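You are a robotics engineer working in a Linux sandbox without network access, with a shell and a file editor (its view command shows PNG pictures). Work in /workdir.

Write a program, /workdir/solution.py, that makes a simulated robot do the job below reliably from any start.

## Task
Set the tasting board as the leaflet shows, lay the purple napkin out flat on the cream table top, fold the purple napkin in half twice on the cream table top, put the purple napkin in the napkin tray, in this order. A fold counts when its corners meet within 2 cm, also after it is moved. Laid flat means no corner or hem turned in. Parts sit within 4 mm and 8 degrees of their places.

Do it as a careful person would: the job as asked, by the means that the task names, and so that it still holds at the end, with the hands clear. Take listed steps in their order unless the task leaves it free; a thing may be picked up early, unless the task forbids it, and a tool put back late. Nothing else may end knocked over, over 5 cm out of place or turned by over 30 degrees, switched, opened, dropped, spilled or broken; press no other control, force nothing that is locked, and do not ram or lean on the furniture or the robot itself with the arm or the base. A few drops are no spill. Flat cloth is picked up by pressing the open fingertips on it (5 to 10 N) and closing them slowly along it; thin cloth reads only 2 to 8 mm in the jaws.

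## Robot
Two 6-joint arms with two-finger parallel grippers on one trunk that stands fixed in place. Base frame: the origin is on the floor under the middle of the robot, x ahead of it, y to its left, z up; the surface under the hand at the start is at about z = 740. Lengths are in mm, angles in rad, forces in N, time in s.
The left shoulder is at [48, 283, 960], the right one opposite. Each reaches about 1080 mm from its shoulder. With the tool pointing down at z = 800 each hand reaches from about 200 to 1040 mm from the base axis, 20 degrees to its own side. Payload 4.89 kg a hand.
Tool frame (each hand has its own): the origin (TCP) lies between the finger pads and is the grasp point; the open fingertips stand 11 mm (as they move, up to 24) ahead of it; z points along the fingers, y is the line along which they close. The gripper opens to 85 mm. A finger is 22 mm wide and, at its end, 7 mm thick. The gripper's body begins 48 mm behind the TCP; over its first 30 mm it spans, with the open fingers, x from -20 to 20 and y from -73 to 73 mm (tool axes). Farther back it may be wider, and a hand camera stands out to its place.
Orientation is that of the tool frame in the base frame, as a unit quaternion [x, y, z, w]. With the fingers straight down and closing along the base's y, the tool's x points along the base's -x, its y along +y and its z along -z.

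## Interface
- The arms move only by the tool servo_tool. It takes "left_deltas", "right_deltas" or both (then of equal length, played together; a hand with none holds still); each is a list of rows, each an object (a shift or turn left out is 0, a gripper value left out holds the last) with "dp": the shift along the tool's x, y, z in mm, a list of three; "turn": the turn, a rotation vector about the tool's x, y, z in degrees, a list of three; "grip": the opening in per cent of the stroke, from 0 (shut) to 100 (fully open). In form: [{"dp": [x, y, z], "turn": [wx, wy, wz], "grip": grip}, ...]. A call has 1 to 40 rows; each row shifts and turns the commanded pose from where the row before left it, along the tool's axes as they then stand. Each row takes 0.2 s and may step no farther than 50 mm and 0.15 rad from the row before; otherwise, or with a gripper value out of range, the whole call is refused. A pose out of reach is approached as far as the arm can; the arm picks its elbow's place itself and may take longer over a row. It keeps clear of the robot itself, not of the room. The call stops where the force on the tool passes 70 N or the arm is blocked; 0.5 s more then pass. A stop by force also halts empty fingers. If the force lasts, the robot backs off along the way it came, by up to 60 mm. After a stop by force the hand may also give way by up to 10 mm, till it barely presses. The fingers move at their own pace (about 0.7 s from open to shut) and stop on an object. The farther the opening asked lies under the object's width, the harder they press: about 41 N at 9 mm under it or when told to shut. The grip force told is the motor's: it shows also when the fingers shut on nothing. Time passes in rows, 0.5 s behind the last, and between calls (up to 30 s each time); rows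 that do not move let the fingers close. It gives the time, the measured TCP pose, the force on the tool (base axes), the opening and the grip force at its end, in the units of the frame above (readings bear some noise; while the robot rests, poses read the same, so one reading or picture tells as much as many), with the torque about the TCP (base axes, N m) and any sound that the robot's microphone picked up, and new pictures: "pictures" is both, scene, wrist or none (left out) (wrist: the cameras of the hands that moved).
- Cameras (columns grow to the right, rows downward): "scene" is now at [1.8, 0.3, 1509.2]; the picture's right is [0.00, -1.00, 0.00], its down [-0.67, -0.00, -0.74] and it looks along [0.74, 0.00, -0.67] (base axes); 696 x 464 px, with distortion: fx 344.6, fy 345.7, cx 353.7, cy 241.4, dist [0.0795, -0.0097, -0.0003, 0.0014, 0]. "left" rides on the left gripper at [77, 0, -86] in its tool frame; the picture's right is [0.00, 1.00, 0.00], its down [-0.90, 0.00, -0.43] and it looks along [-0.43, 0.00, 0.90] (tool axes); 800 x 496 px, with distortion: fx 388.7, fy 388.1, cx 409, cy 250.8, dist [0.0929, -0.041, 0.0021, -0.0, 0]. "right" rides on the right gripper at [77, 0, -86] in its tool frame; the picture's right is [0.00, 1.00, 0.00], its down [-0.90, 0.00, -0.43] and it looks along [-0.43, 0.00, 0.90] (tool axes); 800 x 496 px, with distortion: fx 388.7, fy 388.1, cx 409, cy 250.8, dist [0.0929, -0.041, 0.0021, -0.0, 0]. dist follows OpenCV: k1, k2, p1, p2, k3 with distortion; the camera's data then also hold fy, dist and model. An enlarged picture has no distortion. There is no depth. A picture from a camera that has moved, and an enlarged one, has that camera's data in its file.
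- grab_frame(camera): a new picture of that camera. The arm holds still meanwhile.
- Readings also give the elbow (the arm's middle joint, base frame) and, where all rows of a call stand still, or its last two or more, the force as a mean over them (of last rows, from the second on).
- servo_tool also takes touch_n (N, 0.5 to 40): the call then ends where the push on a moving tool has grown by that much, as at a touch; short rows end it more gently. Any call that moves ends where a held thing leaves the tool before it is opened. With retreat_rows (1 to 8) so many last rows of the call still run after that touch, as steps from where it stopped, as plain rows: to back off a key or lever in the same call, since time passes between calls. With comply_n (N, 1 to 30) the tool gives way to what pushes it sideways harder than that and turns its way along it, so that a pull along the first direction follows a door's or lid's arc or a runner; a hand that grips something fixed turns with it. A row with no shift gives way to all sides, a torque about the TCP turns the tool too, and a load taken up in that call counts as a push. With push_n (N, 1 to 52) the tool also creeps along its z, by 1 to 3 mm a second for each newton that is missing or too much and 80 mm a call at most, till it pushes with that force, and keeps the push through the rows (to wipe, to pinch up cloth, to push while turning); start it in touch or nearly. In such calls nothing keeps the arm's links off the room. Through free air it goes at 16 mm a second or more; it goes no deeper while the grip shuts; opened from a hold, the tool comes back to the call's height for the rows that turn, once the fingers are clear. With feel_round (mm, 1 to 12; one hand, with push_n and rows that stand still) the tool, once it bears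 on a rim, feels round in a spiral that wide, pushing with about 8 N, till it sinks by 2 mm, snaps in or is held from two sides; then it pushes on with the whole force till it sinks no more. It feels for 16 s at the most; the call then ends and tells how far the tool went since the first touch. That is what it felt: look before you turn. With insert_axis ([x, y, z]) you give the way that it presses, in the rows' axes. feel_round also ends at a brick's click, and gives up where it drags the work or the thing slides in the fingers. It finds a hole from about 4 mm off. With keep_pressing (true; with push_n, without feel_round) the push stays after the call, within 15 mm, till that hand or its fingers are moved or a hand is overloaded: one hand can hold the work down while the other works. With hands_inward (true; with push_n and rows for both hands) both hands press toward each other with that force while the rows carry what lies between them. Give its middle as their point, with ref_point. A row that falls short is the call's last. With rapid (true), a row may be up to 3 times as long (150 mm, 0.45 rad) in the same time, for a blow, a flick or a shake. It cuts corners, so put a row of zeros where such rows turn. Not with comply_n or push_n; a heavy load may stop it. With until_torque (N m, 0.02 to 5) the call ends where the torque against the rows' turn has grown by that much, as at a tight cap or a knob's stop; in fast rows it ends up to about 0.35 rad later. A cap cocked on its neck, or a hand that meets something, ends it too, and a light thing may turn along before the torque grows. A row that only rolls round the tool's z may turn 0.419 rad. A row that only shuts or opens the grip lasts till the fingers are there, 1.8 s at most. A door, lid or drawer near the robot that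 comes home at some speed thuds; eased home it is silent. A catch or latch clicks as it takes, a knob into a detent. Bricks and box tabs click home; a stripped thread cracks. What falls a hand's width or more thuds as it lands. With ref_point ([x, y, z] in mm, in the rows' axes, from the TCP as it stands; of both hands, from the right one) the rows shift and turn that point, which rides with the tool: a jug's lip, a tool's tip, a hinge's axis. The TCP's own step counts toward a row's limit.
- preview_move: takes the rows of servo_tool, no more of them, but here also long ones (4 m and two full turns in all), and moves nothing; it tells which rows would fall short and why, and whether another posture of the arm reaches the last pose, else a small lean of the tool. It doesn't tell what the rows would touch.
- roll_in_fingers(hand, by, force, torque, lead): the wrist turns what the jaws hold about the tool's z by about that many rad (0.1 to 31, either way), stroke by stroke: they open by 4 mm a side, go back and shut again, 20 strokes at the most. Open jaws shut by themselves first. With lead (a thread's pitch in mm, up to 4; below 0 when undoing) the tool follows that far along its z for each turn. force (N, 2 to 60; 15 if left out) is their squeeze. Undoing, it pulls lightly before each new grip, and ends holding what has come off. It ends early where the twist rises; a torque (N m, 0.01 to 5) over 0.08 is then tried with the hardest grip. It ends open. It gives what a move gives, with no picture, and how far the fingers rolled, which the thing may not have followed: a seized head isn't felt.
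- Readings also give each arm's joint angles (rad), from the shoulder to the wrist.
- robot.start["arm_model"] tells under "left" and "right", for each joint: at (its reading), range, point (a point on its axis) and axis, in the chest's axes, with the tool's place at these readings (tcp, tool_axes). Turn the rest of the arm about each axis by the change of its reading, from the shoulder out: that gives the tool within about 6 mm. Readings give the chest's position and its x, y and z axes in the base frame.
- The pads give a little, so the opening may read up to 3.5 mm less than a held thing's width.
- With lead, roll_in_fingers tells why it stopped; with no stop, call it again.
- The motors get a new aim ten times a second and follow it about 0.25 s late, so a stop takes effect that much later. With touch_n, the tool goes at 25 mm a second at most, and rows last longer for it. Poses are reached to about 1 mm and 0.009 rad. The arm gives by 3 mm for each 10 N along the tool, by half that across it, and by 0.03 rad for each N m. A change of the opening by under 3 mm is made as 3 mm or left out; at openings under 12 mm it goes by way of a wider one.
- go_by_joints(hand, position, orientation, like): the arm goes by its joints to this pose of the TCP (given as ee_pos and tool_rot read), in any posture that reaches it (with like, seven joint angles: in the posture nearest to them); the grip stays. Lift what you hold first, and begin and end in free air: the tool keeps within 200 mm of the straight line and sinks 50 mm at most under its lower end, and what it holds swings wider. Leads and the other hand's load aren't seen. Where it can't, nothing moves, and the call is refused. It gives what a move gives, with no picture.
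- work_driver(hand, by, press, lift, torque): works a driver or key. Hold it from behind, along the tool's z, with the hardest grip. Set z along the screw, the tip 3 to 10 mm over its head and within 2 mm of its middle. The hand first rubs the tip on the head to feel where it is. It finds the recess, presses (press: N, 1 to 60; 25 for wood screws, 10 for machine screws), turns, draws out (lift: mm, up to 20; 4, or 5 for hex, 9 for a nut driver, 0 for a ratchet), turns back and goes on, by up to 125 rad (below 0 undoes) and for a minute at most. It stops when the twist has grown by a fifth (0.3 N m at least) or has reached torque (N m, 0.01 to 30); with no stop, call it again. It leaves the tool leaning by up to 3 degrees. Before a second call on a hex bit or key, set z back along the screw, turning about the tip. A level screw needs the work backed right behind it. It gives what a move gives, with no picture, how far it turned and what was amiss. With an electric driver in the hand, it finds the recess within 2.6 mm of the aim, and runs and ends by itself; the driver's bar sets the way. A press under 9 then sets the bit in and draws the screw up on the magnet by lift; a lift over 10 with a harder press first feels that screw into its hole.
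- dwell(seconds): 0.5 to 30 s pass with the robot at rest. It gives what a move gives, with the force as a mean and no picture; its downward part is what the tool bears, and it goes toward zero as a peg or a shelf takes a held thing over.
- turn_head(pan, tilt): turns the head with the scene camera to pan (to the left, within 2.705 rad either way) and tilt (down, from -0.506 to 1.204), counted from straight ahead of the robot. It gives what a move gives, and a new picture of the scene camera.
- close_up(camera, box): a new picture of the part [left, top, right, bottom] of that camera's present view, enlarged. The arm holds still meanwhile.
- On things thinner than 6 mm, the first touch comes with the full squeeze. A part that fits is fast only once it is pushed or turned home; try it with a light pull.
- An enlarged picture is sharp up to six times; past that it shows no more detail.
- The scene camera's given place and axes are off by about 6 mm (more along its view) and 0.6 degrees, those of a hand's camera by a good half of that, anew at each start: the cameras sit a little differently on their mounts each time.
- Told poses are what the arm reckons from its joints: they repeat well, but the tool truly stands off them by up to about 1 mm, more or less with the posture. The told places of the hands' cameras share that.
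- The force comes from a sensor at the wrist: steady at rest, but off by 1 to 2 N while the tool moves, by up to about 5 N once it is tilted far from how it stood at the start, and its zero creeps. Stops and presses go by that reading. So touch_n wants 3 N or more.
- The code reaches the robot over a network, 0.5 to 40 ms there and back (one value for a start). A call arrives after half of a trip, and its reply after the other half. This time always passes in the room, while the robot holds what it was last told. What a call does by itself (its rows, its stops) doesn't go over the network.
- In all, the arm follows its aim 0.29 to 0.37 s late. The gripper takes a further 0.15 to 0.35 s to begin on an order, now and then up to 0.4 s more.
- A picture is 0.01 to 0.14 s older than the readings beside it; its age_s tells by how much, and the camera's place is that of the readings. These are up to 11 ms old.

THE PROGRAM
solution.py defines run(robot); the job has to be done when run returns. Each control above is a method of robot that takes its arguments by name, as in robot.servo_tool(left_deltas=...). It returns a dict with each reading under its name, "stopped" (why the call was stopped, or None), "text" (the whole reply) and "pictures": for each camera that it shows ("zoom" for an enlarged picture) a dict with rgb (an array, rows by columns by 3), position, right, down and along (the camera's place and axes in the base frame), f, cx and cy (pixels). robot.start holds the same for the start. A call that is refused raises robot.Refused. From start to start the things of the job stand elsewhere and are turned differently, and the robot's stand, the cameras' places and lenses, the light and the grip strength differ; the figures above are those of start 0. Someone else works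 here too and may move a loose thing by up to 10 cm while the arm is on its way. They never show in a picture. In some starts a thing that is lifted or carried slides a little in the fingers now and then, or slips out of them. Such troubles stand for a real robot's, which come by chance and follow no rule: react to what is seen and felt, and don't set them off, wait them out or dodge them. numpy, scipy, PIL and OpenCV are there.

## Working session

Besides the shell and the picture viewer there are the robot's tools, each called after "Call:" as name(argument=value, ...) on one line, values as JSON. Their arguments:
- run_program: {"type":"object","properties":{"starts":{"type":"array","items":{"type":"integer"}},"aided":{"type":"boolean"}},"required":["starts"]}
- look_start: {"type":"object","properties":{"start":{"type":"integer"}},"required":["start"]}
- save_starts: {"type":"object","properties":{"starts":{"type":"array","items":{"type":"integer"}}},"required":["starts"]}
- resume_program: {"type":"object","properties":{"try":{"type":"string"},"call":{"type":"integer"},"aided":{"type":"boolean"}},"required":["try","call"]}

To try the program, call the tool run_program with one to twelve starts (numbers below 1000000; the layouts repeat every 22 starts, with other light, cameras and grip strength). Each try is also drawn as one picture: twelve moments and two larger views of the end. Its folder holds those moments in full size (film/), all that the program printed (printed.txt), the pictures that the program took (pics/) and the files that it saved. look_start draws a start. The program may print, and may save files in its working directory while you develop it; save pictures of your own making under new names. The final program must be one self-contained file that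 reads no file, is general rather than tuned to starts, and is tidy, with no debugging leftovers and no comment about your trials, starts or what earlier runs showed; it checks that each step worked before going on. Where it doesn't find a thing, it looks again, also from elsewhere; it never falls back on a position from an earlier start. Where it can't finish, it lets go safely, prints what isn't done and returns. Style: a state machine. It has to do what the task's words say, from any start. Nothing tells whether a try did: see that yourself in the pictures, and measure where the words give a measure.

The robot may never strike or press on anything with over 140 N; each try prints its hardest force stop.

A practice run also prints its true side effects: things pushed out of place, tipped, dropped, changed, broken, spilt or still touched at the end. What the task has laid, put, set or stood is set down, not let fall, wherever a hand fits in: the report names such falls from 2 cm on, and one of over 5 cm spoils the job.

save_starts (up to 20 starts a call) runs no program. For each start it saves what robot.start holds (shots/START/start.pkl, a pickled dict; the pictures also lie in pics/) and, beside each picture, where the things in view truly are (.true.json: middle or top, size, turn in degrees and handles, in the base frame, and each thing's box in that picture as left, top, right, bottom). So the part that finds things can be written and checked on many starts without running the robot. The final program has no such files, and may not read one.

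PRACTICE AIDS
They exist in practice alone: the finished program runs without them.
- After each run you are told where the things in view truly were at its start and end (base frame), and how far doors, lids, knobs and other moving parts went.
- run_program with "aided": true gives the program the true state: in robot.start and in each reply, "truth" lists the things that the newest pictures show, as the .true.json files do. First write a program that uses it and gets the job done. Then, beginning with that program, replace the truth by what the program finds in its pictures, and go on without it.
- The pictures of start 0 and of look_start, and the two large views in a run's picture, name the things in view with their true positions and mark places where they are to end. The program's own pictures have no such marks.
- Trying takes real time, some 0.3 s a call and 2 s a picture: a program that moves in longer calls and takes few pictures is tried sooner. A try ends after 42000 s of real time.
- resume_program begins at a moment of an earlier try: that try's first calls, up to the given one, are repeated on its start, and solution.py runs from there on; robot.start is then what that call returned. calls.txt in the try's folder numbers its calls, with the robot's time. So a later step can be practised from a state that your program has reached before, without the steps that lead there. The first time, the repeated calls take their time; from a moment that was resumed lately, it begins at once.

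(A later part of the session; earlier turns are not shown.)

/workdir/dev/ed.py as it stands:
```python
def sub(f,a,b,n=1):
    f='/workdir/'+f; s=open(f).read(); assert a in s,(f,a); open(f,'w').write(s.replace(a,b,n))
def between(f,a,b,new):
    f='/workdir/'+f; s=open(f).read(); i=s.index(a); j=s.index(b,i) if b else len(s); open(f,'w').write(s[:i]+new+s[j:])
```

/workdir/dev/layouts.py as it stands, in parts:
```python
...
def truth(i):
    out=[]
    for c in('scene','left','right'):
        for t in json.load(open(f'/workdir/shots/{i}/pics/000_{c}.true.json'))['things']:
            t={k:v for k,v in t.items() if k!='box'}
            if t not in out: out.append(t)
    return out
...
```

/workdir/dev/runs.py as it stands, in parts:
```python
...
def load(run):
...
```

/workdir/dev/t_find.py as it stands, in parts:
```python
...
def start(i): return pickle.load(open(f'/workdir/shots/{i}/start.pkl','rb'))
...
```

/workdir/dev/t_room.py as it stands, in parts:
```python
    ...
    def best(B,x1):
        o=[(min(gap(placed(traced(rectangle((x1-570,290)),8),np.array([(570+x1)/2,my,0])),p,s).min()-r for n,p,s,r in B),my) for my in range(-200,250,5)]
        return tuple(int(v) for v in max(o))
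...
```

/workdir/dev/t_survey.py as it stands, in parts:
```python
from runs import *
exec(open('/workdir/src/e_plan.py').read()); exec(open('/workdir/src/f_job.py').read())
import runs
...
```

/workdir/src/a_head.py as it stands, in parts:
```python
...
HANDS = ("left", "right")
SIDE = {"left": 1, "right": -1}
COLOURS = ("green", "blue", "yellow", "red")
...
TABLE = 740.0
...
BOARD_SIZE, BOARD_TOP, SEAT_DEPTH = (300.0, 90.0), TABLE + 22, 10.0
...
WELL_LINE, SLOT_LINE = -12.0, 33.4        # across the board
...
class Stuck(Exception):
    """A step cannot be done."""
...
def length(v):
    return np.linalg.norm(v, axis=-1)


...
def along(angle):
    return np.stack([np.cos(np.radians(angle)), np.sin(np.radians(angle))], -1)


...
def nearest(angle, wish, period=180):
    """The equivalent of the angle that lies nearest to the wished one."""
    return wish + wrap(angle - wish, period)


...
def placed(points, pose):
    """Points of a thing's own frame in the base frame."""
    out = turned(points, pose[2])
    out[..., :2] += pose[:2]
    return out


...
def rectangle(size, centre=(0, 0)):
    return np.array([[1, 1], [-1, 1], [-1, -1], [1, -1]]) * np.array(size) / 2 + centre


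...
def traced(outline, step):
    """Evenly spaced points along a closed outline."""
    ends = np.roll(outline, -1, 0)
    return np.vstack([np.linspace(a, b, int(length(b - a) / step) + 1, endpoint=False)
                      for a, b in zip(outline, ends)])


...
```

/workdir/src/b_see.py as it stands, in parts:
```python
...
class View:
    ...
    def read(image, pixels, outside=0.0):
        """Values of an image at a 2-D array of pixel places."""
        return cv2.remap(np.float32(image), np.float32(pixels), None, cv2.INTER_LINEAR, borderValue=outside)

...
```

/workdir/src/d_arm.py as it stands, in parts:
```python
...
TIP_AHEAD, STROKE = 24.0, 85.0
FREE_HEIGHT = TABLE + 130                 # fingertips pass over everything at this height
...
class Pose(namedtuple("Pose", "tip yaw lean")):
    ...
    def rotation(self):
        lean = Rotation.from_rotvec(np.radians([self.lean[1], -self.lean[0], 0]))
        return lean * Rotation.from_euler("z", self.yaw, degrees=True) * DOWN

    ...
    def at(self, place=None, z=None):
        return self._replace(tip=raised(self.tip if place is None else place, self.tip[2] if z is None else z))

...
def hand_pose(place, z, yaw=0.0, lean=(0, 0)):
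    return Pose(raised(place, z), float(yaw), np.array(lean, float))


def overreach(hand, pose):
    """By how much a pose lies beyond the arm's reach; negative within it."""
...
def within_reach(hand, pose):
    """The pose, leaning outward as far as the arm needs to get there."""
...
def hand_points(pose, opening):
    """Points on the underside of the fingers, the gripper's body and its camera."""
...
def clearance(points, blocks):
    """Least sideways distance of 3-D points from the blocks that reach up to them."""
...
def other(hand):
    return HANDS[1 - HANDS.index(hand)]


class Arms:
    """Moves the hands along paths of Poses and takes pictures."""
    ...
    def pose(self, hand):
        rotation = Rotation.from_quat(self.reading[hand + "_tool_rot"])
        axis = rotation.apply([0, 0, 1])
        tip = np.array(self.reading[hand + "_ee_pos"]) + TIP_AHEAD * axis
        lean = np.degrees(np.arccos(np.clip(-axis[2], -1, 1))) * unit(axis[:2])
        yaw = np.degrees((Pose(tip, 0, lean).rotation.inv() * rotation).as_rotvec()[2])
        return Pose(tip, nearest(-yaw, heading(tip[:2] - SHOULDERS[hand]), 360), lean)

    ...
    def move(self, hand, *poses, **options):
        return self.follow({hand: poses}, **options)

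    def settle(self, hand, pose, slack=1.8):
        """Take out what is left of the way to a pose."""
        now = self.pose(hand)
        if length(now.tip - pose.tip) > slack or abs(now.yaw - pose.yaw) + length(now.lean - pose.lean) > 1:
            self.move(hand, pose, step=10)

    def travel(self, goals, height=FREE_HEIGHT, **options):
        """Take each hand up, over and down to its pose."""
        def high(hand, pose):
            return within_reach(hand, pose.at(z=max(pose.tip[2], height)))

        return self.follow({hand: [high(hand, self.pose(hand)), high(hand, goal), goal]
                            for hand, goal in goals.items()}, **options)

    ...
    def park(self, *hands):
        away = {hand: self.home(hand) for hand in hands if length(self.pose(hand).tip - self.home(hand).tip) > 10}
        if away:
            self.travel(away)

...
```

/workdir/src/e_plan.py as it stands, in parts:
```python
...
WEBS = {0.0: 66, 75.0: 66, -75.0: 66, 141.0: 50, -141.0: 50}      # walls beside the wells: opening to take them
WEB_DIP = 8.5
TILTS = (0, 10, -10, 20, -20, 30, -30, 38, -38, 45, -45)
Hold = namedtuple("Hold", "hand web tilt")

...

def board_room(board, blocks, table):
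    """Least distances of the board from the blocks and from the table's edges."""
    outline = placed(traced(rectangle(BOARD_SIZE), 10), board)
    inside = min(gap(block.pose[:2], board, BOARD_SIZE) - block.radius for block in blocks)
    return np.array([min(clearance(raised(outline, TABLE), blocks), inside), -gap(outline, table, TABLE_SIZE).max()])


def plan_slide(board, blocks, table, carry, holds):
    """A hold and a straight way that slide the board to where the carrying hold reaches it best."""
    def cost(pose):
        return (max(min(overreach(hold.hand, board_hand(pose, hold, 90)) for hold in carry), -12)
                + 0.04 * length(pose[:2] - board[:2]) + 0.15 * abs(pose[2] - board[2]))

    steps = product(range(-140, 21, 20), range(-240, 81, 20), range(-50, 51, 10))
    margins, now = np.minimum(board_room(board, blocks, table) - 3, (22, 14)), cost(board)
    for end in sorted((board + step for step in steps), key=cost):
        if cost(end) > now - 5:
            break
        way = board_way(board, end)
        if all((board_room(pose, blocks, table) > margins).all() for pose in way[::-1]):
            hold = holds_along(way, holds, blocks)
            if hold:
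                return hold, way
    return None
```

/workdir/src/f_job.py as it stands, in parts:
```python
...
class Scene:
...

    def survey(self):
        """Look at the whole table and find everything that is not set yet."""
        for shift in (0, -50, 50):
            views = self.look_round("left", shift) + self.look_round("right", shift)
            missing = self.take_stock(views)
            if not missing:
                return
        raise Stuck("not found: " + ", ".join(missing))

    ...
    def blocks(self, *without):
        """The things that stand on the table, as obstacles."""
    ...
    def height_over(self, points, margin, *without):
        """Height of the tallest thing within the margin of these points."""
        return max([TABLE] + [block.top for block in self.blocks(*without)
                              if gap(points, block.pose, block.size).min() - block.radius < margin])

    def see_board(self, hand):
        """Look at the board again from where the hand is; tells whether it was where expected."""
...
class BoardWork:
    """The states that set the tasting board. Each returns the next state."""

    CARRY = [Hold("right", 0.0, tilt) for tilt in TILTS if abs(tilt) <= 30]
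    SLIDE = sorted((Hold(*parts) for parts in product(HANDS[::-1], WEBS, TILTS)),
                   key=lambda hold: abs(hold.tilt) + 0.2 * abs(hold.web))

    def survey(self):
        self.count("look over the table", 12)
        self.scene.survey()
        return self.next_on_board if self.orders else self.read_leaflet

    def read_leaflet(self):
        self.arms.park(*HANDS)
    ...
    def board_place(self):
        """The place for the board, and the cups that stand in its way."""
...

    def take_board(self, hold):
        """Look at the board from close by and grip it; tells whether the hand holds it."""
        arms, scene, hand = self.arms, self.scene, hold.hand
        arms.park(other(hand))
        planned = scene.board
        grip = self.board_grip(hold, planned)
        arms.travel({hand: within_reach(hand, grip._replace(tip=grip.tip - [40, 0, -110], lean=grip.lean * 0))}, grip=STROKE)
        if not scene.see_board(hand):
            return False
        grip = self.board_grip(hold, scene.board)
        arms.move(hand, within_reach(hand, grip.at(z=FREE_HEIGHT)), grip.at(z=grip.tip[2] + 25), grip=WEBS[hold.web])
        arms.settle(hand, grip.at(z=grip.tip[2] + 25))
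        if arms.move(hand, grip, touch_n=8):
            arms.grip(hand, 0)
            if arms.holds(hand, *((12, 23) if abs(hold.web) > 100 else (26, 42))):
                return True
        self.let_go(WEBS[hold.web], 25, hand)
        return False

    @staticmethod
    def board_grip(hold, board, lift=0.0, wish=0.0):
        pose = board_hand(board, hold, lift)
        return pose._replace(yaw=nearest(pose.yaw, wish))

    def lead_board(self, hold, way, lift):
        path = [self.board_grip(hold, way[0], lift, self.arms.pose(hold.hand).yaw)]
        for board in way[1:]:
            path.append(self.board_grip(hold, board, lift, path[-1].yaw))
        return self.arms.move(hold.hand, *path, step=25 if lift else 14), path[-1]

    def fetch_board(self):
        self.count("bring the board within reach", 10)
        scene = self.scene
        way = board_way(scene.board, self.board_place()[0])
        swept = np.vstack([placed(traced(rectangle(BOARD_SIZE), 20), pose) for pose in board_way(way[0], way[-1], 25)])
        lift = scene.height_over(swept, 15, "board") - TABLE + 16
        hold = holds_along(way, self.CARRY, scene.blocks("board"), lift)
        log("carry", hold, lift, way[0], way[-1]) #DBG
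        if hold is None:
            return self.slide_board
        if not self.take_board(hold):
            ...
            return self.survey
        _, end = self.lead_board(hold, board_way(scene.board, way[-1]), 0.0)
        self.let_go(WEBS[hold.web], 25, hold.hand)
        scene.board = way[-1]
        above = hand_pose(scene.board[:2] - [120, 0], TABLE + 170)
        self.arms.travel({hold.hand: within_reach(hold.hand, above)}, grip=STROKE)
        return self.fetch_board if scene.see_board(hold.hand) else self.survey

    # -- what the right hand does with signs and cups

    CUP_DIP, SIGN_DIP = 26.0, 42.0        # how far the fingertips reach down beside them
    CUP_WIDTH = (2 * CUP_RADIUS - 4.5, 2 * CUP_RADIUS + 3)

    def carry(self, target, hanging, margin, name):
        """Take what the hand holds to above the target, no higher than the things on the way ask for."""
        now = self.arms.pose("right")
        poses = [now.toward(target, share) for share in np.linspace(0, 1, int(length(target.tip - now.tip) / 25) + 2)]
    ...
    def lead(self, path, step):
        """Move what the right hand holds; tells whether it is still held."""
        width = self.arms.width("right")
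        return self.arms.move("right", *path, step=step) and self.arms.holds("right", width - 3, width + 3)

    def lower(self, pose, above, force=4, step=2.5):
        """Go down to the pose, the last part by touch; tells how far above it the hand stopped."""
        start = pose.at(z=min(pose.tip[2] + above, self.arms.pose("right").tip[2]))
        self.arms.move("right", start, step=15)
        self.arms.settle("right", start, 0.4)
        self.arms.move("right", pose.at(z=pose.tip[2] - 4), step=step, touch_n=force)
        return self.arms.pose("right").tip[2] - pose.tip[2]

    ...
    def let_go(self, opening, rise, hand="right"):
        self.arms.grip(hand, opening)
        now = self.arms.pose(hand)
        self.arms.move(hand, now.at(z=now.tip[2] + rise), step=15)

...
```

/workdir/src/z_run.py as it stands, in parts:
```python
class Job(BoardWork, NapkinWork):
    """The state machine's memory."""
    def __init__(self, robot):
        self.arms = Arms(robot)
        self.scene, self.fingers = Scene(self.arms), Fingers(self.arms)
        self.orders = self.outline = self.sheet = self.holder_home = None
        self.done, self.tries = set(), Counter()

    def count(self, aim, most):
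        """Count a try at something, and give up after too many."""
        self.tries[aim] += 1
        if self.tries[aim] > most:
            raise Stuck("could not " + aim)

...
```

```bash
cd /workdir/dev; cp -r ../src ../src_024; python3 - <<'E'
from ed import *
between('src/e_plan.py','Hold = namedtuple','def board_room','''Hold = namedtuple("Hold", "hand web tilt camera")                 # camera: 0 on the robot's side, 180 beyond


def board_hands(way, hold, lift=0.0):
    """The hand's poses along the board's way: on a wall, leaning across it, its lowest corner dipped in a well."""
    tilt = np.radians(max(abs(hold.tilt), 1e-3))
    ahead, behind = min(WEB_DIP / np.tan(tilt), 22 * np.cos(tilt)), WEB_DIP * np.tan(tilt)
    across = WELL_LINE + np.sign(hold.tilt) * (11 * np.cos(tilt) - (ahead - behind) / 2)
    yaw = nearest(way[0][2] + 90, SIDE[hold.hand] * -hold.camera)
    return [hand_pose(placed((hold.web, across), board), BOARD_TOP - WEB_DIP + 11 * np.sin(tilt) + lift,
                      yaw + board[2] - way[0][2], hold.tilt * along(board[2] + 90)) for board in way]


def board_way(start, end, count=10):
    return np.linspace(start, np.r_[end[:2], nearest(end[2], start[2])], count)


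def strain(way, hold, blocks, lift=0.0):
    """By how much the hand lacks reach or room to lead the board along the way; negative if it has both."""
    poses = board_hands(way, hold)
    lack = 3 + max(overreach(hold.hand, pose.at(z=pose.tip[2] + max(lift, 25))) for pose in poses)
    if lack > 0:
        return lack
    low = np.vstack([hand_points(pose, WEBS[hold.web]) for pose in ([poses[0], poses[-1]] if lift else poses)])
    return max(lack, 6 - clearance(low, blocks))


''')
between('src/e_plan.py','def plan_slide',None,'''def plan_slide(board, blocks, table, carry, holds):
    """A hold and a straight way that slide the board to where a carrying hold gets at it best."""
    def cost(pose):
        return (max(min(strain([pose], hold, blocks, 90) for hold in carry), -10)
                + 0.04 * length(pose[:2] - board[:2]) + 0.15 * abs(pose[2] - board[2]))

    margins = np.minimum(board_room(board, blocks, table) - 3, (22, 14))
    ends = [board + step for step in product(range(-140, 21, 20), range(-240, 81, 20), range(-50, 51, 10))]
    ends = [end for end in ends if (board_room(end, blocks, table) > margins).all()]
    holds = [hold for hold in holds if strain([board], hold, blocks) < 0]
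    costs = np.array([cost(end) for end in ends])
    for index in np.argsort(costs)[:(costs < max(cost(board) - 3, 0)).sum()]:
        way = board_way(board, ends[index])
        if length(way[-1] - board) > 0 and all((board_room(pose, blocks, table) > margins).all() for pose in way):
            for hold in holds:
                if strain(way, hold, blocks) < 0:
                    return hold, way
    return None
''')
between('src/f_job.py','    CARRY = [Hold','    def survey(self):\n        self.count','''    HOLDS = sorted((Hold(*parts) for parts in product(HANDS[::-1], WEBS, TILTS, (0, 180))),
                   key=lambda hold: abs(hold.tilt) + 0.2 * (abs(hold.web) + hold.camera))

''')
between('src/f_job.py','    def take_board(self, hold):','    # -- what the right hand does','''    def take_board(self, hold):
        """Look at the board from close by and grip it; tells whether the hand holds it."""
        arms, scene, hand = self.arms, self.scene, hold.hand
        arms.park(other(hand))
        grip, = board_hands([scene.board], hold)
        above = hand_pose(grip.tip[:2] - [40, 0], grip.tip[2] + 110, nearest(grip.yaw, 0))
        arms.travel({hand: within_reach(hand, above)}, grip=STROKE)
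        if not scene.see_board(hand):
            return False
        grip, = board_hands([scene.board], hold)
        arms.move(hand, within_reach(hand, grip.at(z=FREE_HEIGHT)), grip.at(z=grip.tip[2] + 25), grip=WEBS[hold.web])
        arms.settle(hand, grip.at(z=grip.tip[2] + 25))
        if arms.move(hand, grip, touch_n=8):
            arms.grip(hand, 0)
            if arms.holds(hand, *((12, 23) if abs(hold.web) > 100 else (26, 42))):
                return True
        self.let_go(WEBS[hold.web], 25, hand)
        self.failed_holds.append((hold, scene.board))
        return False

    def usable_holds(self):
        """The holds that have not failed where the board now lies, and those of them that can carry it."""
        failed = [hold for hold, board in self.failed_holds if length(board - self.scene.board) < 12]
        holds = [hold for hold in self.HOLDS if hold not in failed]
        return holds, [hold for hold in holds if hold.hand == "right" and hold.web == 0 and abs(hold.tilt) <= 30]

    def fetch_board(self):
        self.count("bring the board within reach", 14)
        scene = self.scene
        way = board_way(scene.board, self.board_place()[0])
        swept = np.vstack([placed(traced(rectangle(BOARD_SIZE), 20), pose) for pose in board_way(way[0], way[-1], 25)])
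        lift = scene.height_over(swept, 15, "board") - TABLE + 16
        hold = next((hold for hold in self.usable_holds()[1] if strain(way, hold, scene.blocks("board"), lift) < 0), None)
        log("carry", hold, lift, way[0], way[-1]) #DBG
        if hold is None:
            return self.slide_board
        if not self.take_board(hold):
            return self.survey
        path = board_hands(board_way(scene.board, way[-1]), hold, lift)
        if not self.lead(path, 25):
            return self.lost
        self.lower(path[-1].at(z=path[-1].tip[2] - lift), 15)
        self.let_go(WEBS[hold.web], 25)
        scene.board = way[-1]
        self.arms.travel({"right": hand_pose(scene.board[:2], TABLE + 190)}, grip=STROKE)
        return self.next_on_board if scene.see_board("right") else self.survey

    def slide_board(self):
        scene = self.scene
        plan = plan_slide(scene.board, scene.blocks("board"), scene.table, *self.usable_holds())
        log("slide", plan and (plan[0], plan[1][0], plan[1][-1])) #DBG
        if plan is None:
            raise Stuck("the board is out of reach")
        hold, way = plan
        if not self.take_board(hold):
            return self.survey
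        self.arms.move(hold.hand, *board_hands(board_way(scene.board, way[-1]), hold), step=14)
        self.let_go(WEBS[hold.web], 25, hold.hand)
        scene.board = way[-1]
        above = hand_pose(scene.board[:2] - [120, 0], TABLE + 170)
        self.arms.travel({hold.hand: within_reach(hold.hand, above)}, grip=STROKE)
        return self.fetch_board if scene.see_board(hold.hand) else self.survey

''')
sub('src/e_plan.py','def plan_slide(board, blocks, table, carry, holds):','def plan_slide(board, blocks, table, holds, carry):')
sub('src/z_run.py','        self.done, self.tries = set(), Counter()','        self.done, self.tries, self.failed_holds = set(), Counter(), []')
E
cat > t_plan.py <<'E'
import sys,os,pickle,time
def log(*a): pass
src=''.join(open('/workdir/src/'+f).read() for f in sorted(os.listdir('/workdir/src')))
exec(src)
np.set_printoptions(precision=1,suppress=True,linewidth=200)
import layouts
class R: start=None
def make(i):
    T=layouts.truth(i); P=lambda n:[np.r_[t.get('centre',t.get('top'))[:2],t['yaw']].astype(float) for t in T if t['name']==n and ('centre' in t or 'top' in t)]
    job=Job(R); s=job.scene
    tb=[t for t in T if 'table' in t['name']][0]; c=tb.get('centre',tb.get('top')); s.table=np.array([c[0],c[1],0.])
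    s.tray=P('napkin tray')[0]; s.holder=P('sign holder')[0]; s.board=P('tasting board')[0]
    s.cups=dict(zip(COLOURS,[p[:2] for p in P('tasting cup')])); s.signs=dict(zip(COLOURS,P('name sign')))
    s.heap=np.array([t for t in T if 'corners' in t][0]['corners'],float)[:,:2]
    return job
def trial(job,rng):
    s=job.scene; out=[]
    for k in range(5):
        way=board_way(s.board,job.board_place()[0])
        hold=next((h for h in job.usable_holds()[1] if strain(way,h,s.blocks('board'),84)<0),None)
        if hold: return True,out+[tuple(hold)[2:]]
        t=time.time(); plan=plan_slide(s.board,s.blocks('board'),s.table,*job.usable_holds())
        if plan is None: return False,out
        out.append((tuple(plan[0]),(plan[1][-1]-s.board).round().tolist(),round(time.time()-t)))
        s.board=plan[1][-1]+rng.normal(0,1.5,3)
    return False,out
if __name__=='__main__':
    rng=np.random.default_rng(int(sys.argv[1])); N=int(sys.argv[2])
    for i in range(20):
        for j in range(N):
            job=make(i); s=job.scene; b0=s.board.copy()
            while j or int(sys.argv[1]):
                s.board=b0+np.r_[along(rng.uniform(0,360))*rng.uniform(50,100),0]
                if (board_room(s.board,s.blocks('board'),s.table)>[5,5]).all(): break
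            b=s.board.copy(); ok,out=trial(job,rng); print(i,b,'ok' if ok else 'FAIL',out,flush=True)
E
timeout 550 python3 t_plan.py 0 1
```

```text
0 [964.  82. -86.] ok [(('left', -75.0, 10, 0), [-20.0, 0.0, 0.0], 2), (30, 180)]
1 [1029.  -21.  105.] ok [(('right', 0.0, -45, 0), [-40.0, -20.0, 0.0], 2), (-30, 0)]
2 [1052.   94.  -93.] ok [(('left', -75.0, 30, 0), [-60.0, -120.0, 0.0], 2), (30, 0)]
3 [1030. -213. -118.] ok [(30, 0)]
4 [1003. -290.  -88.] ok [(10, 0)]
5 [1029.  -13.  -79.] ok [(('right', 0.0, 45, 0), [-20.0, -20.0, 0.0], 2), (30, 180)]
6 [987.  12. 108.] ok [(('left', 141.0, -10, 0), [-20.0, 0.0, 0.0], 1), (-30, 180)]
7 [1024.   -8.  -54.] ok [(('right', 0.0, 38, 0), [-20.0, -20.0, 0.0], 2), (30, 0)]
8 [1014.   13.  -69.] ok [(('right', 0.0, 38, 0), [-20.0, 0.0, 0.0], 2), (30, 0)]
9 [1016.  -36.  -67.] ok [(30, 0)]Traceback (most recent call last):
  File "/workdir/dev/t_plan.py", line 31, in <module>
    job=make(i); s=job.scene; b0=s.board.copy()
  File "/workdir/dev/t_plan.py", line 12, in make
    s.tray=P('napkin tray')[0]; s.holder=P('sign holder')[0]; s.board=P('tasting board')[0]
                                         ~~~~~~~~~~~~~~~~^^^
IndexError: list index out of range
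```

```bash
cd /workdir/dev; python3 - <<'E'
import pickle,json
s=pickle.load(open('/workdir/shots/0/start.pkl','rb'))
for j in s['arm_model']['left']['joints'] if 'joints' in s['arm_model']['left'] else s['arm_model']['left']: print(j)
import layouts
print([ (t['name'],t.get('corners'),t.get('size')) for t in layouts.truth(0) if 'napkin' in t['name']])
for i in range(20): print(i,[t['name'] for t in layouts.truth(i)].count('tasting board'),[t['name'] for t in layouts.truth(i)].count('name sign'),[t['name'] for t in layouts.truth(i)].count('tasting cup'),end=' | ')
print([t for t in layouts.truth(10) if 'board' in t['name']])
E
sed -i "s/for i in range(20):/for i in [k for k in range(20) if k!=10]:/" t_plan.py
sed -i 's/^exec(src)/exec(src.replace("TILTS, (0, 180))","TILTS, %s)"%os.environ.get("CAM","(0, 180)")))/' t_plan.py
(CAM="(0,)" timeout 550 python3 t_plan.py 0 5 > /tmp/p0.txt 2>&1 &  timeout 550 python3 t_plan.py 0 5 > /tmp/p1.txt 2>&1; wait); wc -l /tmp/p?.txt; grep -c FAIL /tmp/p?.txt; grep FAIL /tmp/p?.txt; tail -3 /tmp/p0.txt
```

```text
at
range
point
axis
slides
tcp
tool_axes
[('purple napkin', [[776.0, -88.0, 757.0], [820.0, 37.0, 741.0], [683.0, 93.0, 741.0], [618.0, -38.0, 741.0]], None), ('napkin tray', None, [200.0, 200.0]), ('napkin tray', None, [210.0, 210.0, 20.0])]
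0 1 4 4 | 1 1 4 4 | 2 1 4 4 | 3 1 4 4 | 4 1 4 4 | 5 1 4 4 | 6 1 4 4 | 7 1 4 4 | 8 1 4 4 | 9 1 4 4 | 10 1 4 4 | 11 1 4 4 | 12 1 4 4 | 13 1 4 4 | 14 1 4 4 | 15 1 4 4 | 16 1 4 4 | 17 1 4 4 | 18 1 4 4 | 19 1 4 4 | [{'name': 'tasting board', 'centre': [1023.0, 138.0, 751.0], 'size': [300.0, 90.0, 22.0], 'yaw': 54.0, 'tilt': 0, 'foot_top_z': [740.0, 762.0]}]
  57 /tmp/p0.txt
  57 /tmp/p1.txt
 114 total
/tmp/p0.txt:0
/tmp/p1.txt:0
    s.tray=P('napkin tray')[0]; s.holder=P('sign holder')[0]; s.board=P('tasting board')[0]
                                         ~~~~~~~~~~~~~~~~^^^
IndexError: list index out of range
```

```bash
cd /workdir/dev; sed -i "s/s.holder=P('sign holder')\[0\]/s.holder=(P('sign holder')+[np.mean(P('name sign'),0)])[0]/; s/for i in \[k for k in range(20) if k!=10\]:/for i in range(20):/" t_plan.py
(CAM="(0,)" timeout 570 python3 t_plan.py 0 9 > /tmp/p0.txt 2>&1 &  timeout 570 python3 t_plan.py 0 9 > /tmp/p1.txt 2>&1; wait); wc -l /tmp/p?.txt; grep -c FAIL /tmp/p?.txt; grep FAIL /tmp/p?.txt; tail -3 /tmp/p0.txt; awk '!s[$1]++' /tmp/p0.txt; python3 -c "
import pickle
s=pickle.load(open('/workdir/shots/0/start.pkl','rb')); print(s['arm_model']['left']['range'])"
```

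```text
  180 /tmp/p0.txt
  180 /tmp/p1.txt
  360 total
/tmp/p0.txt:3
/tmp/p1.txt:0
/tmp/p0.txt:8 [965.4  50.9 -69. ] FAIL [(('left', -75.0, 10, 0), [0.0, 40.0, 0.0], 1), (('left', -75.0, 0, 0), [-20.0, 20.0, -10.0], 1), (('left', 0.0, 10, 0), [0.0, 20.0, 20.0], 1)]
/tmp/p0.txt:8 [966.1  49.3 -69. ] FAIL [(('left', -75.0, 10, 0), [0.0, 40.0, 0.0], 1), (('left', -75.0, 0, 0), [-20.0, 40.0, 10.0], 1)]
/tmp/p0.txt:15 [985.6  37.1  64. ] FAIL [(('left', 141.0, -38, 0), [-60.0, 20.0, 10.0], 1)]
19 [1067.3    8.2   77. ] ok [(('right', -141.0, -38, 0), [-100.0, 0.0, 30.0], 1), (-30, 0)]
19 [1010.4   17.6   77. ] ok [(('left', 0.0, -38, 0), [-60.0, 0.0, 10.0], 1), (-30, 0)]
19 [1053.9  135.7   77. ] ok [(('left', 0.0, -38, 0), [-100.0, -120.0, 20.0], 1), (-30, 0)]
0 [964.  82. -86.] ok [(('left', 0.0, 20, 0), [-60.0, 40.0, 0.0], 2), (30, 0)]
1 [1029.  -21.  105.] ok [(('right', 0.0, -45, 0), [-40.0, -20.0, 0.0], 1), (-30, 0)]
2 [1052.   94.  -93.] ok [(('left', -75.0, 30, 0), [-60.0, -120.0, 0.0], 1), (30, 0)]
3 [1030. -213. -118.] ok [(30, 0)]
4 [1003. -290.  -88.] ok [(10, 0)]
5 [1029.  -13.  -79.] ok [(('right', 0.0, 38, 0), [0.0, -60.0, 0.0], 1), (30, 0)]
6 [987.  12. 108.] ok [(('right', 0.0, -38, 0), [0.0, -40.0, 0.0], 1), (-30, 0)]
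7 [1024.   -8.  -54.] ok [(('right', 0.0, 38, 0), [-20.0, -20.0, 0.0], 1), (30, 0)]
8 [1014.   13.  -69.] ok [(('right', 0.0, 38, 0), [0.0, -40.0, 0.0], 1), (30, 0)]
9 [1016.  -36.  -67.] ok [(30, 0)]
10 [1023.  138.   54.] ok [(('left', 75.0, -38, 0), [-40.0, -220.0, 20.0], 1), (-30, 0)]
11 [1008.  -17.  -98.] ok [(('right', 75.0, 20, 0), [0.0, -60.0, 0.0], 1), (30, 0)]
12 [1044. -137.   77.] ok [(('right', -75.0, -30, 0), [-20.0, -40.0, 0.0], 1), (-30, 0)]
13 [1016.  -67.  -96.] ok [(30, 0)]
14 [995. -42. -85.] ok [(30, 0)]
15 [1045.   36.   64.] ok [(('right', -141.0, -30, 0), [20.0, -240.0, 20.0], 2), (('right', 0.0, -38, 0), [-40.0, 0.0, 0.0], 1), (-30, 0)]
16 [988. -48. -77.] ok [(('right', 141.0, 20, 0), [20.0, 0.0, 0.0], 1), (30, 0)]
17 [1011.  -95.   77.] ok [(('right', -75.0, -20, 0), [0.0, -20.0, 10.0], 1), (-30, 0)]
18 [1002.  -54.  -88.] ok [(('right', 75.0, 20, 0), [20.0, -20.0, 0.0], 1), (30, 0)]
19 [1013.   81.   77.] ok [(('left', 0.0, -30, 0), [-60.0, -80.0, 10.0], 1), (-30, 0)]
[[-2.96706, 2.96706], [-1.65806, 1.95477], [0.0, 0.0], [0.03491, 2.86234], [-1.15192, 4.76475], [-2.96706, 2.96706], [-3.05433, 3.05433]]
```

```bash
cd /workdir; ls dev; grep -n "camera" src/e_plan.py src/f_job.py; cat runs/022_start17/printed.txt | head -20 | cut -c1-300; grep -l preview dev/*.py
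```

```text
base0.py
base1.py
build.sh
cl1.py
cl2.py
cl3.py
cl4.py
cl5.py
cl6.py
cl7.py
cl8.py
cl9.py
colstat.py
dbg.py
ed.py
geo.py
layouts.py
mock.py
mounts.pkl
room.py
runs.py
sheet.py
sub.py
t1.py
t_cal.py
t_chk.py
t_close.py
t_cloth.py
t_find.py
t_fing.py
t_fing2.py
t_heap.py
t_hem.py
t_mask.py
t_mount.py
t_plan.py
t_room.py
t_slot.py
t_slot2.py
t_survey.py
x1.py
x2.py
x3.py
x4.py
x5.py
xc.py
src/e_plan.py:8:Hold = namedtuple("Hold", "hand web tilt camera")                 # camera: 0 on the robot's side, 180 beyond
src/e_plan.py:16:    yaw = nearest(way[0][2] + 90, SIDE[hold.hand] * -hold.camera)
src/f_job.py:202:                   key=lambda hold: abs(hold.tilt) + 0.2 * (abs(hold.web) + hold.camera))
every row is in reach
left 55 -150:21 -100:21 -50:21 0:21 50:21 100:21 150:21 200:21 250:21 300:21 350:21
left hand would fall short: row 4 (row 4: the arm would meet the robot's body; short by 47.0 mm and 0.0 rad; another posture of the arm reaches the last pose)
left 60 -150:21 -100:21 -50:21 0:21 50:21 100:21 150:21 200:21 250:21 300:21 350:158
left 65 -150:21 -100:21 -50:21 0:21 50:21 100:21 150:21 200:21 250:21 300:166 350:173
left 70 -150:21 -100:21 -50:21 0:21 50:21 100:21 150:21 200:21 250:167 300:173 350:173
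right 55 150:21 100:21 50:21 0:21 -50:21 -100:21 -150:21 -200:21 -250:21 -300:21 -350:21
right 60 150:21 100:21 50:21 0:21 -50:21 -100:21 -150:21 -200:21 -250:21 -300:21 -350:159
right 65 150:21 100:21 50:21 0:21 -50:21 -100:21 -150:21 -200:21 -250:21 -300:167 -350:174
right 70 150:21 100:21 50:21 0:21 -50:21 -100:21 -150:21 -200:21 -250:168 -300:174 -350:174
dev/x4.py
```

```bash
cd /workdir/dev; python3 - <<'E'
from ed import *
sub('src/e_plan.py','''Hold = namedtuple("Hold", "hand web tilt camera")                 # camera: 0 on the robot's side, 180 beyond''','''Hold = namedtuple("Hold", "hand web tilt")''')
sub('src/e_plan.py','nearest(way[0][2] + 90, SIDE[hold.hand] * -hold.camera)','nearest(way[0][2] + 90, 0)')
sub('src/f_job.py','''product(HANDS[::-1], WEBS, TILTS, (0, 180))),
                   key=lambda hold: abs(hold.tilt) + 0.2 * (abs(hold.web) + hold.camera))''','''product(HANDS[::-1], WEBS, TILTS)),
                   key=lambda hold: abs(hold.tilt) + 0.2 * abs(hold.web))''')
sub('src/f_job.py','''        above = hand_pose(grip.tip[:2] - [40, 0], grip.tip[2] + 110, nearest(grip.yaw, 0))''','''        above = hand_pose(grip.tip[:2] - [40, 0], grip.tip[2] + 110, grip.yaw)''')
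E
cat x4.py; cat build.sh; cat /tmp/p0.txt | grep "^8 \|^15 " | cut -c1-200
```

```text
def run(robot):
    a=Arms(robot); a.park(*HANDS); shown=0
    def rows(h,path):
        now=a.pose(h); out=[]
        for b in path:
            sh=b.tip-now.tip-TIP_AHEAD*(b.axis-now.axis)
            out.append({'dp':now.rotation.inv().apply(sh).tolist(),'turn':np.degrees((now.rotation.inv()*b.rotation).as_rotvec()).tolist()}); now=b
        return out
    for h in HANDS:
        for th in(55,60,65,70):
            res=[]
            for y in range(-150,351,50):
                y*=SIDE[h]; c=np.array([np.cos(np.radians(th)),0,np.sin(np.radians(th))])
                P=lambda x,z,w:Pose(np.array([x,y,z])+c*w/2,-SIDE[h]*90.,np.array([th,0.]))
                path=[hand_pose((600,y),860,-SIDE[h]*90),P(560,830,38),P(530,770,38),P(535,708,38),P(566,708,38),P(566,744,0)]
                r=robot.preview_move(**{h+'_deltas':rows(h,path)}); t=r['text']; log(h,th,y,t)
                bad='short' in t and 'no row' not in t.lower()
                if shown<2 and (shown==0 or t!=first): print(t[:400]); shown+=1; first=t
                res.append('%d:%s'%(y,len(t)))
            print(h,th,*res)
#!/bin/bash
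# build.sh [experiment files...] ; no argument: the final program
cd /workdir
if [ $# -eq 0 ]; then cat src/*.py | grep -v '#DBG' > solution.py; else cat src/*.py dev/dbg.py "$@" > solution.py; fi
python3 -m py_compile solution.py && wc -l solution.py
8 [1014.   13.  -69.] ok [(('right', 0.0, 38, 0), [0.0, -40.0, 0.0], 1), (30, 0)]
8 [965.4  50.9 -69. ] FAIL [(('left', -75.0, 10, 0), [0.0, 40.0, 0.0], 1), (('left', -75.0, 0, 0), [-20.0, 20.0, -10.0], 1), (('left', 0.0, 10, 0), [0.0, 20.0, 20.0], 1)]
8 [957.1  59.3 -69. ] ok [(('left', -141.0, 10, 0), [20.0, -120.0, -10.0], 1), (20, 0)]
8 [1018.   -71.5  -69. ] ok [(30, 0)]
8 [966.1  49.3 -69. ] FAIL [(('left', -75.0, 10, 0), [0.0, 40.0, 0.0], 1), (('left', -75.0, 0, 0), [-20.0, 40.0, 10.0], 1)]
8 [1042.5  -38.3  -69. ] ok [(('right', 0.0, 38, 0), [-20.0, -20.0, 0.0], 1), (30, 0)]
8 [1030.7  -79.9  -69. ] ok [(30, 0)]
8 [968.  -36.9 -69. ] ok [(20, 0)]
8 [1024.1  -44.6  -69. ] ok [(30, 0)]
15 [1045.   36.   64.] ok [(('right', -141.0, -30, 0), [20.0, -240.0, 20.0], 2), (('right', 0.0, -38, 0), [-40.0, 0.0, 0.0], 1), (-30, 0)]
15 [1002.9   79.6   64. ] ok [(('left', 75.0, -45, 0), [20.0, -100.0, 50.0], 1), (('right', 0.0, -45, 0), [-40.0, 0.0, -10.0], 1), (-30, 0)]
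15 [1008.5  105.5   64. ] ok [(('left', 141.0, -38, 0), [20.0, -200.0, 50.0], 1), (('right', 0.0, -38, 0), [0.0, -60.0, 0.0], 1), (-30, 0)]
15 [1009.5   96.6   64. ] ok [(('left', 141.0, -38, 0), [20.0, -200.0, 50.0], 1), (('right', 0.0, -30, 0), [0.0, -40.0, 0.0], 1), (-30, 0)]
15 [994.6  50.1  64. ] ok [(('left', -75.0, -30, 0), [-40.0, 20.0, 30.0], 1), (('right', -75.0, -30, 0), [20.0, -40.0, 20.0], 1), (('right', 0.0, -30, 0), [0.0, -40.0, 0.0], 1), (-30, 0)]
15 [985.6  37.1  64. ] FAIL [(('left', 141.0, -38, 0), [-60.0, 20.0, 10.0], 1)]
15 [1025.2  -33.8   64. ] ok [(('right', -75.0, -30, 0), [-40.0, -40.0, 20.0], 1), (-30, 0)]
15 [1025.3  -47.2   64. ] ok [(('right', -141.0, -10, 0), [-40.0, -20.0, 20.0], 1), (-30, 0)]
15 [1025.4  109.8   64. ] ok [(('left', 75.0, -38, 0), [-40.0, -180.0, 40.0], 1), (-30, 0)]
```

```bash
cd /workdir/dev; cat > x6.py <<'E'

import re
def run(robot):
    a=Arms(robot); a.park(*HANDS)
    def rows(h,path):
        now=a.pose(h); out=[]
        for b in path:
            sh=b.tip-now.tip-TIP_AHEAD*(b.axis-now.axis)
            out.append({'dp':now.rotation.inv().apply(sh).tolist(),'turn':np.degrees((now.rotation.inv()*b.rotation).as_rotvec()).tolist()}); now=b
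        return out
    def first(paths,vals,skip):
        t=robot.preview_move(**{h+'_deltas':rows(h,paths[h]) for h in HANDS})['text']; log(t[:400])
        m=[(int(k),w) for k,w in re.findall(r'\(row (\d+): ([^;]*)',t)]
        if not m: return '-'
        k,w=min(m); return '%s%s'%(vals[max(k-1-skip,0)] if k>skip else 'pre%d'%k,'' if 'other arm' in w else '('+w[-12:]+')')
    S=list(range(300,59,-10))
    for mode in('same','outer'):
      for lane in(-150,0,150):
        res=[]
        for ang in(0,20,40,60,90):     # direction from the right hand to the left one
            def P(h,s):
                yaw=ang-90-90*SIDE[h] if mode=='outer' else ang
                if mode=='outer': yaw=max(yaw,-150)
                return hand_pose(np.array([740,lane])+SIDE[h]*s/2*along(ang),TABLE+5,yaw)
            paths={h:[hand_pose((740,lane+SIDE[h]*220),TABLE+100,P(h,300).yaw)]+[P(h,s) for s in S] for h in HANDS}
            res.append('%d:%s'%(ang,first(paths,S,1)))
        print(mode,lane,*res)
    S=list(range(200,59,-5))
    for lane in(-150,0,150):
        res=[]
        for splay,x,z in product((0,5,10),(530,),(724,770)):
            P=lambda h,s:hand_pose((x,lane+SIDE[h]*s/2),z,-SIDE[h]*(90+splay),65*along(-SIDE[h]*splay))
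            paths={h:[hand_pose((600,lane+SIDE[h]*220),TABLE+120,-90*SIDE[h]),P(h,260).at(z=850)]+[P(h,s) for s in S] for h in HANDS}
            res.append('s%d z%d:%s'%(splay,z,first(paths,S,2)))
        print('scoop',lane,*res)
E
./build.sh dev/x6.py
```

```text
1892 solution.py
```

Call:
run_program(starts=[17], aided=true)

```text
start 17: the program ran to its end; ended at 3 s after 49 calls; force stops 0; side effects: none; picture: runs/025_start17/film.png
truly, at the start (base frame, mm): tasting board middle [1011.0, -95.0, 751.0], turned 77.0 degrees; tasting cup middle [771.0, -143.0, 759.0], turned 41.0 degrees; name sign middle [864.0, -375.0, 778.0], turned -96.0 degrees; tasting cup middle [661.0, -147.0, 759.0], turned -89.0 degrees; name sign middle [858.0, -434.0, 778.0], turned -96.0 degrees; tasting cup middle [695.0, -418.0, 759.0], turned -67.0 degrees; name sign middle [876.0, -255.0, 778.0], turned -96.0 degrees; tasting cup middle [656.0, -278.0, 759.0], turned 145.0 degrees; name sign middle [870.0, -315.0, 778.0], turned -96.0 degrees; purple napkin middle [732.0, 56.0, 756.0], its own corners [[836.0, 76.0, 741.0], [828.0, -16.0, 741.0], [683.0, -28.0, 742.0], [718.0, 160.0, 741.0]], 35% lying open; cream table top top [860.0, 0.0, 740.0], turned -90.0 degrees; napkin tray top [768.0, 345.0, 745.0], turned -82.0 degrees; sign holder middle [867.0, -345.0, 748.0], turned -96.0 degrees; napkin tray middle [768.0, 345.0, 750.0], turned -82.0 degrees
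truly, at the end (base frame, mm): tasting board middle [1011.0, -95.0, 751.0], turned 77.0 degrees; tasting cup middle [771.0, -143.0, 759.0], turned 41.0 degrees; name sign middle [864.0, -375.0, 778.0], turned -96.0 degrees; tasting cup middle [661.0, -147.0, 759.0], turned -89.0 degrees; name sign middle [858.0, -434.0, 778.0], turned -96.0 degrees; tasting cup middle [695.0, -418.0, 759.0], turned -67.0 degrees; name sign middle [876.0, -255.0, 778.0], turned -96.0 degrees; tasting cup middle [656.0, -278.0, 759.0], turned 145.0 degrees; name sign middle [870.0, -315.0, 778.0], turned -96.0 degrees; purple napkin middle [732.0, 56.0, 756.0], its own corners [[836.0, 76.0, 741.0], [828.0, -16.0, 741.0], [683.0, -28.0, 742.0], [718.0, 160.0, 741.0]], 35% lying open; cream table top top [860.0, 0.0, 740.0], turned -90.0 degrees; napkin tray top [768.0, 345.0, 745.0], turned -82.0 degrees; napkin tray middle [768.0, 345.0, 750.0], turned -82.0 degrees; sign holder middle [867.0, -345.0, 748.0], turned -96.0 degrees
same -150 0:300(he shoulder)) 20:300(he shoulder)) 40:80 60:- 90:-
same 0 0:300(he shoulder)) 20:- 40:- 60:- 90:-
same 150 0:- 20:160 40:- 60:80 90:-
outer -150 0:300(he shoulder)) 20:300(he shoulder)) 40:80 60:- 90:-
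outer 0 0:300(he shoulder)) 20:120 40:- 60:- 90:-
outer 150 0:- 20:160 40:- 60:80 90:-
scoop -150 s0 z724:200(he shoulder)) s0 z770:- s5 z724:200(he shoulder)) s5 z770:- s10 z724:200(he shoulder)) s10 z770:200(he shoulder))
scoop 0 s0 z724:200 s0 z770:- s5 z724:- s5 z770:- s10 z724:- s10 z770:-
scoop 150 s0 z724:200(he shoulder)) s0 z770:- s5 z724:200(he shoulder)) s5 z770:- s10 z724:200(he shoulder)) s10 z770:200(he shoulder))
```

```bash
cd /workdir; cut -c1-330 runs/025_start17/log.txt | grep -v "^ #" | head -70
```

```text
left hand would fall short: row 2, 3, 4, 5, 6, 7, 8, 9, 10, 11, 12, 13, 14, 15, 16, 17, 18, 19, 20, 21 (row 2: joint 3 at its end (1 is at the shoulder); short by 95.0 mm and 0.0 rad; another posture of the arm reaches the last pose)
right hand would fall short: row 20 (row 20: the arm would meet the other arm; short by 5.0 mm and 0.0 rad; another posture of the arm reaches the last pose)
left hand would fall short: row 2, 3, 4, 5, 6, 7, 8, 9, 10, 11, 12, 13, 14, 15, 16 (row 2: joint 3 at its end (1 is at the shoulder); short by 53.0 mm and 0.0 rad; another posture of the arm reaches the last pose)
right hand would fall short: row 22 (row 22: the arm would meet the other arm; short by 5.0 mm and 0.0 rad; another posture of the arm reaches the last pose)
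right hand would fall short: row 24 (row 24: the arm would meet the other arm; short by 5.0 mm and 0.0 rad; another posture of the arm reaches the last pose)
every row is in reach
every row is in reach
left hand would fall short: row 2 (row 2: joint 3 at its end (1 is at the shoulder); short by 5.0 mm and 0.0 rad; another posture of the arm reaches the last pose)
every row is in reach
every row is in reach
every row is in reach
every row is in reach
every row is in reach
left hand would fall short: row 16 (row 16: the arm would meet the other arm; short by 4.0 mm and 0.0 rad; another posture of the arm reaches the last pose)
every row is in reach
right hand would fall short: row 24 (row 24: the arm would meet the other arm; short by 5.0 mm and 0.0 rad; another posture of the arm reaches the last pose)
every row is in reach
left hand would fall short: row 2, 3, 4, 5, 6, 7, 8, 9, 10, 11, 12, 13, 14, 15, 16, 17, 18, 19, 20, 21 (row 2: joint 3 at its end (1 is at the shoulder); short by 95.0 mm and 0.0 rad; another posture of the arm reaches the last pose)
right hand would fall short: row 20 (row 20: the arm would meet the other arm; short by 5.0 mm and 0.0 rad; another posture of the arm reaches the last pose)
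left hand would fall short: row 2, 3, 4, 5, 6, 7, 8, 9, 10, 11, 12, 13, 14, 15, 16, 22 (row 2: joint 3 at its end (1 is at the shoulder); short by 53.0 mm and 0.0 rad; another posture of the arm reaches the last pose)
right hand would fall short: row 24 (row 24: the arm would meet the other arm; short by 5.0 mm and 0.0 rad; another posture of the arm reaches the last pose)
every row is in reach
every row is in reach
left hand would fall short: row 2 (row 2: joint 3 at its end (1 is at the shoulder); short by 5.0 mm and 0.0 rad; another posture of the arm reaches the last pose)
right hand would fall short: row 20 (row 20: the arm would meet the other arm; short by 5.0 mm and 0.0 rad; another posture of the arm reaches the last pose)
every row is in reach
every row is in reach
every row is in reach
every row is in reach
left hand would fall short: row 16 (row 16: the arm would meet the other arm; short by 4.0 mm and 0.0 rad; another posture of the arm reaches the last pose)
every row is in reach
right hand would fall short: row 24 (row 24: the arm would meet the other arm; short by 5.0 mm and 0.0 rad; another posture of the arm reaches the last pose)
every row is in reach
right hand would fall short: row 3, 4, 5 (row 3: joint 4 at its end (1 is at the shoulder); short by 33.0 mm and 0.0 rad; another posture of the arm reaches the last pose)
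every row is in reach
right hand would fall short: row 3, 4, 5, 6, 7, 8, 9, 10, 11, 12, 13 (row 3: joint 4 at its end (1 is at the shoulder); short by 73.0 mm and 0.0 rad; another posture of the arm reaches the last pose)
every row is in reach
right hand would fall short: row 3, 4, 5, 6, 7, 8, 9, 10, 11, 12, 13, 14, 15, 16, 17, 18, 19, 20 (row 3: joint 4 at its end (1 is at the shoulder); short by 87.0 mm and 0.0 rad; another posture of the arm reaches the last pose)
right hand would fall short: row 3, 4, 5, 6, 7, 8 (row 3: joint 4 at its end (1 is at the shoulder); short by 33.0 mm and 0.0 rad; another posture of the arm reaches the last pose)
left hand would fall short: row 3 (row 3: the arm would meet the other arm; short by 11.0 mm and 0.0 rad; another posture of the arm reaches the last pose)
every row is in reach
every row is in reach
every row is in reach
every row is in reach
every row is in reach
left hand would fall short: row 3, 4, 5 (row 3: joint 4 at its end (1 is at the shoulder); short by 33.0 mm and 0.0 rad; another posture of the arm reaches the last pose)
every row is in reach
left hand would fall short: row 3, 4, 5, 6, 7, 8, 9, 10, 11, 12, 13 (row 3: joint 4 at its end (1 is at the shoulder); short by 73.0 mm and 0.0 rad; another posture of the arm reaches the last pose)
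every row is in reach
left hand would fall short: row 3, 4, 5, 6, 7, 8, 9, 10, 11, 12, 13, 14, 15, 16, 17, 18, 19, 20 (row 3: joint 4 at its end (1 is at the shoulder); short by 87.0 mm and 0.0 rad; another posture of the arm reaches the last pose)
left hand would fall short: row 3, 4, 5, 6, 7, 8 (row 3: joint 4 at its end (1 is at the shoulder); short by 33.0 mm and 0.0 rad; another posture of the arm reaches the last pose)
```

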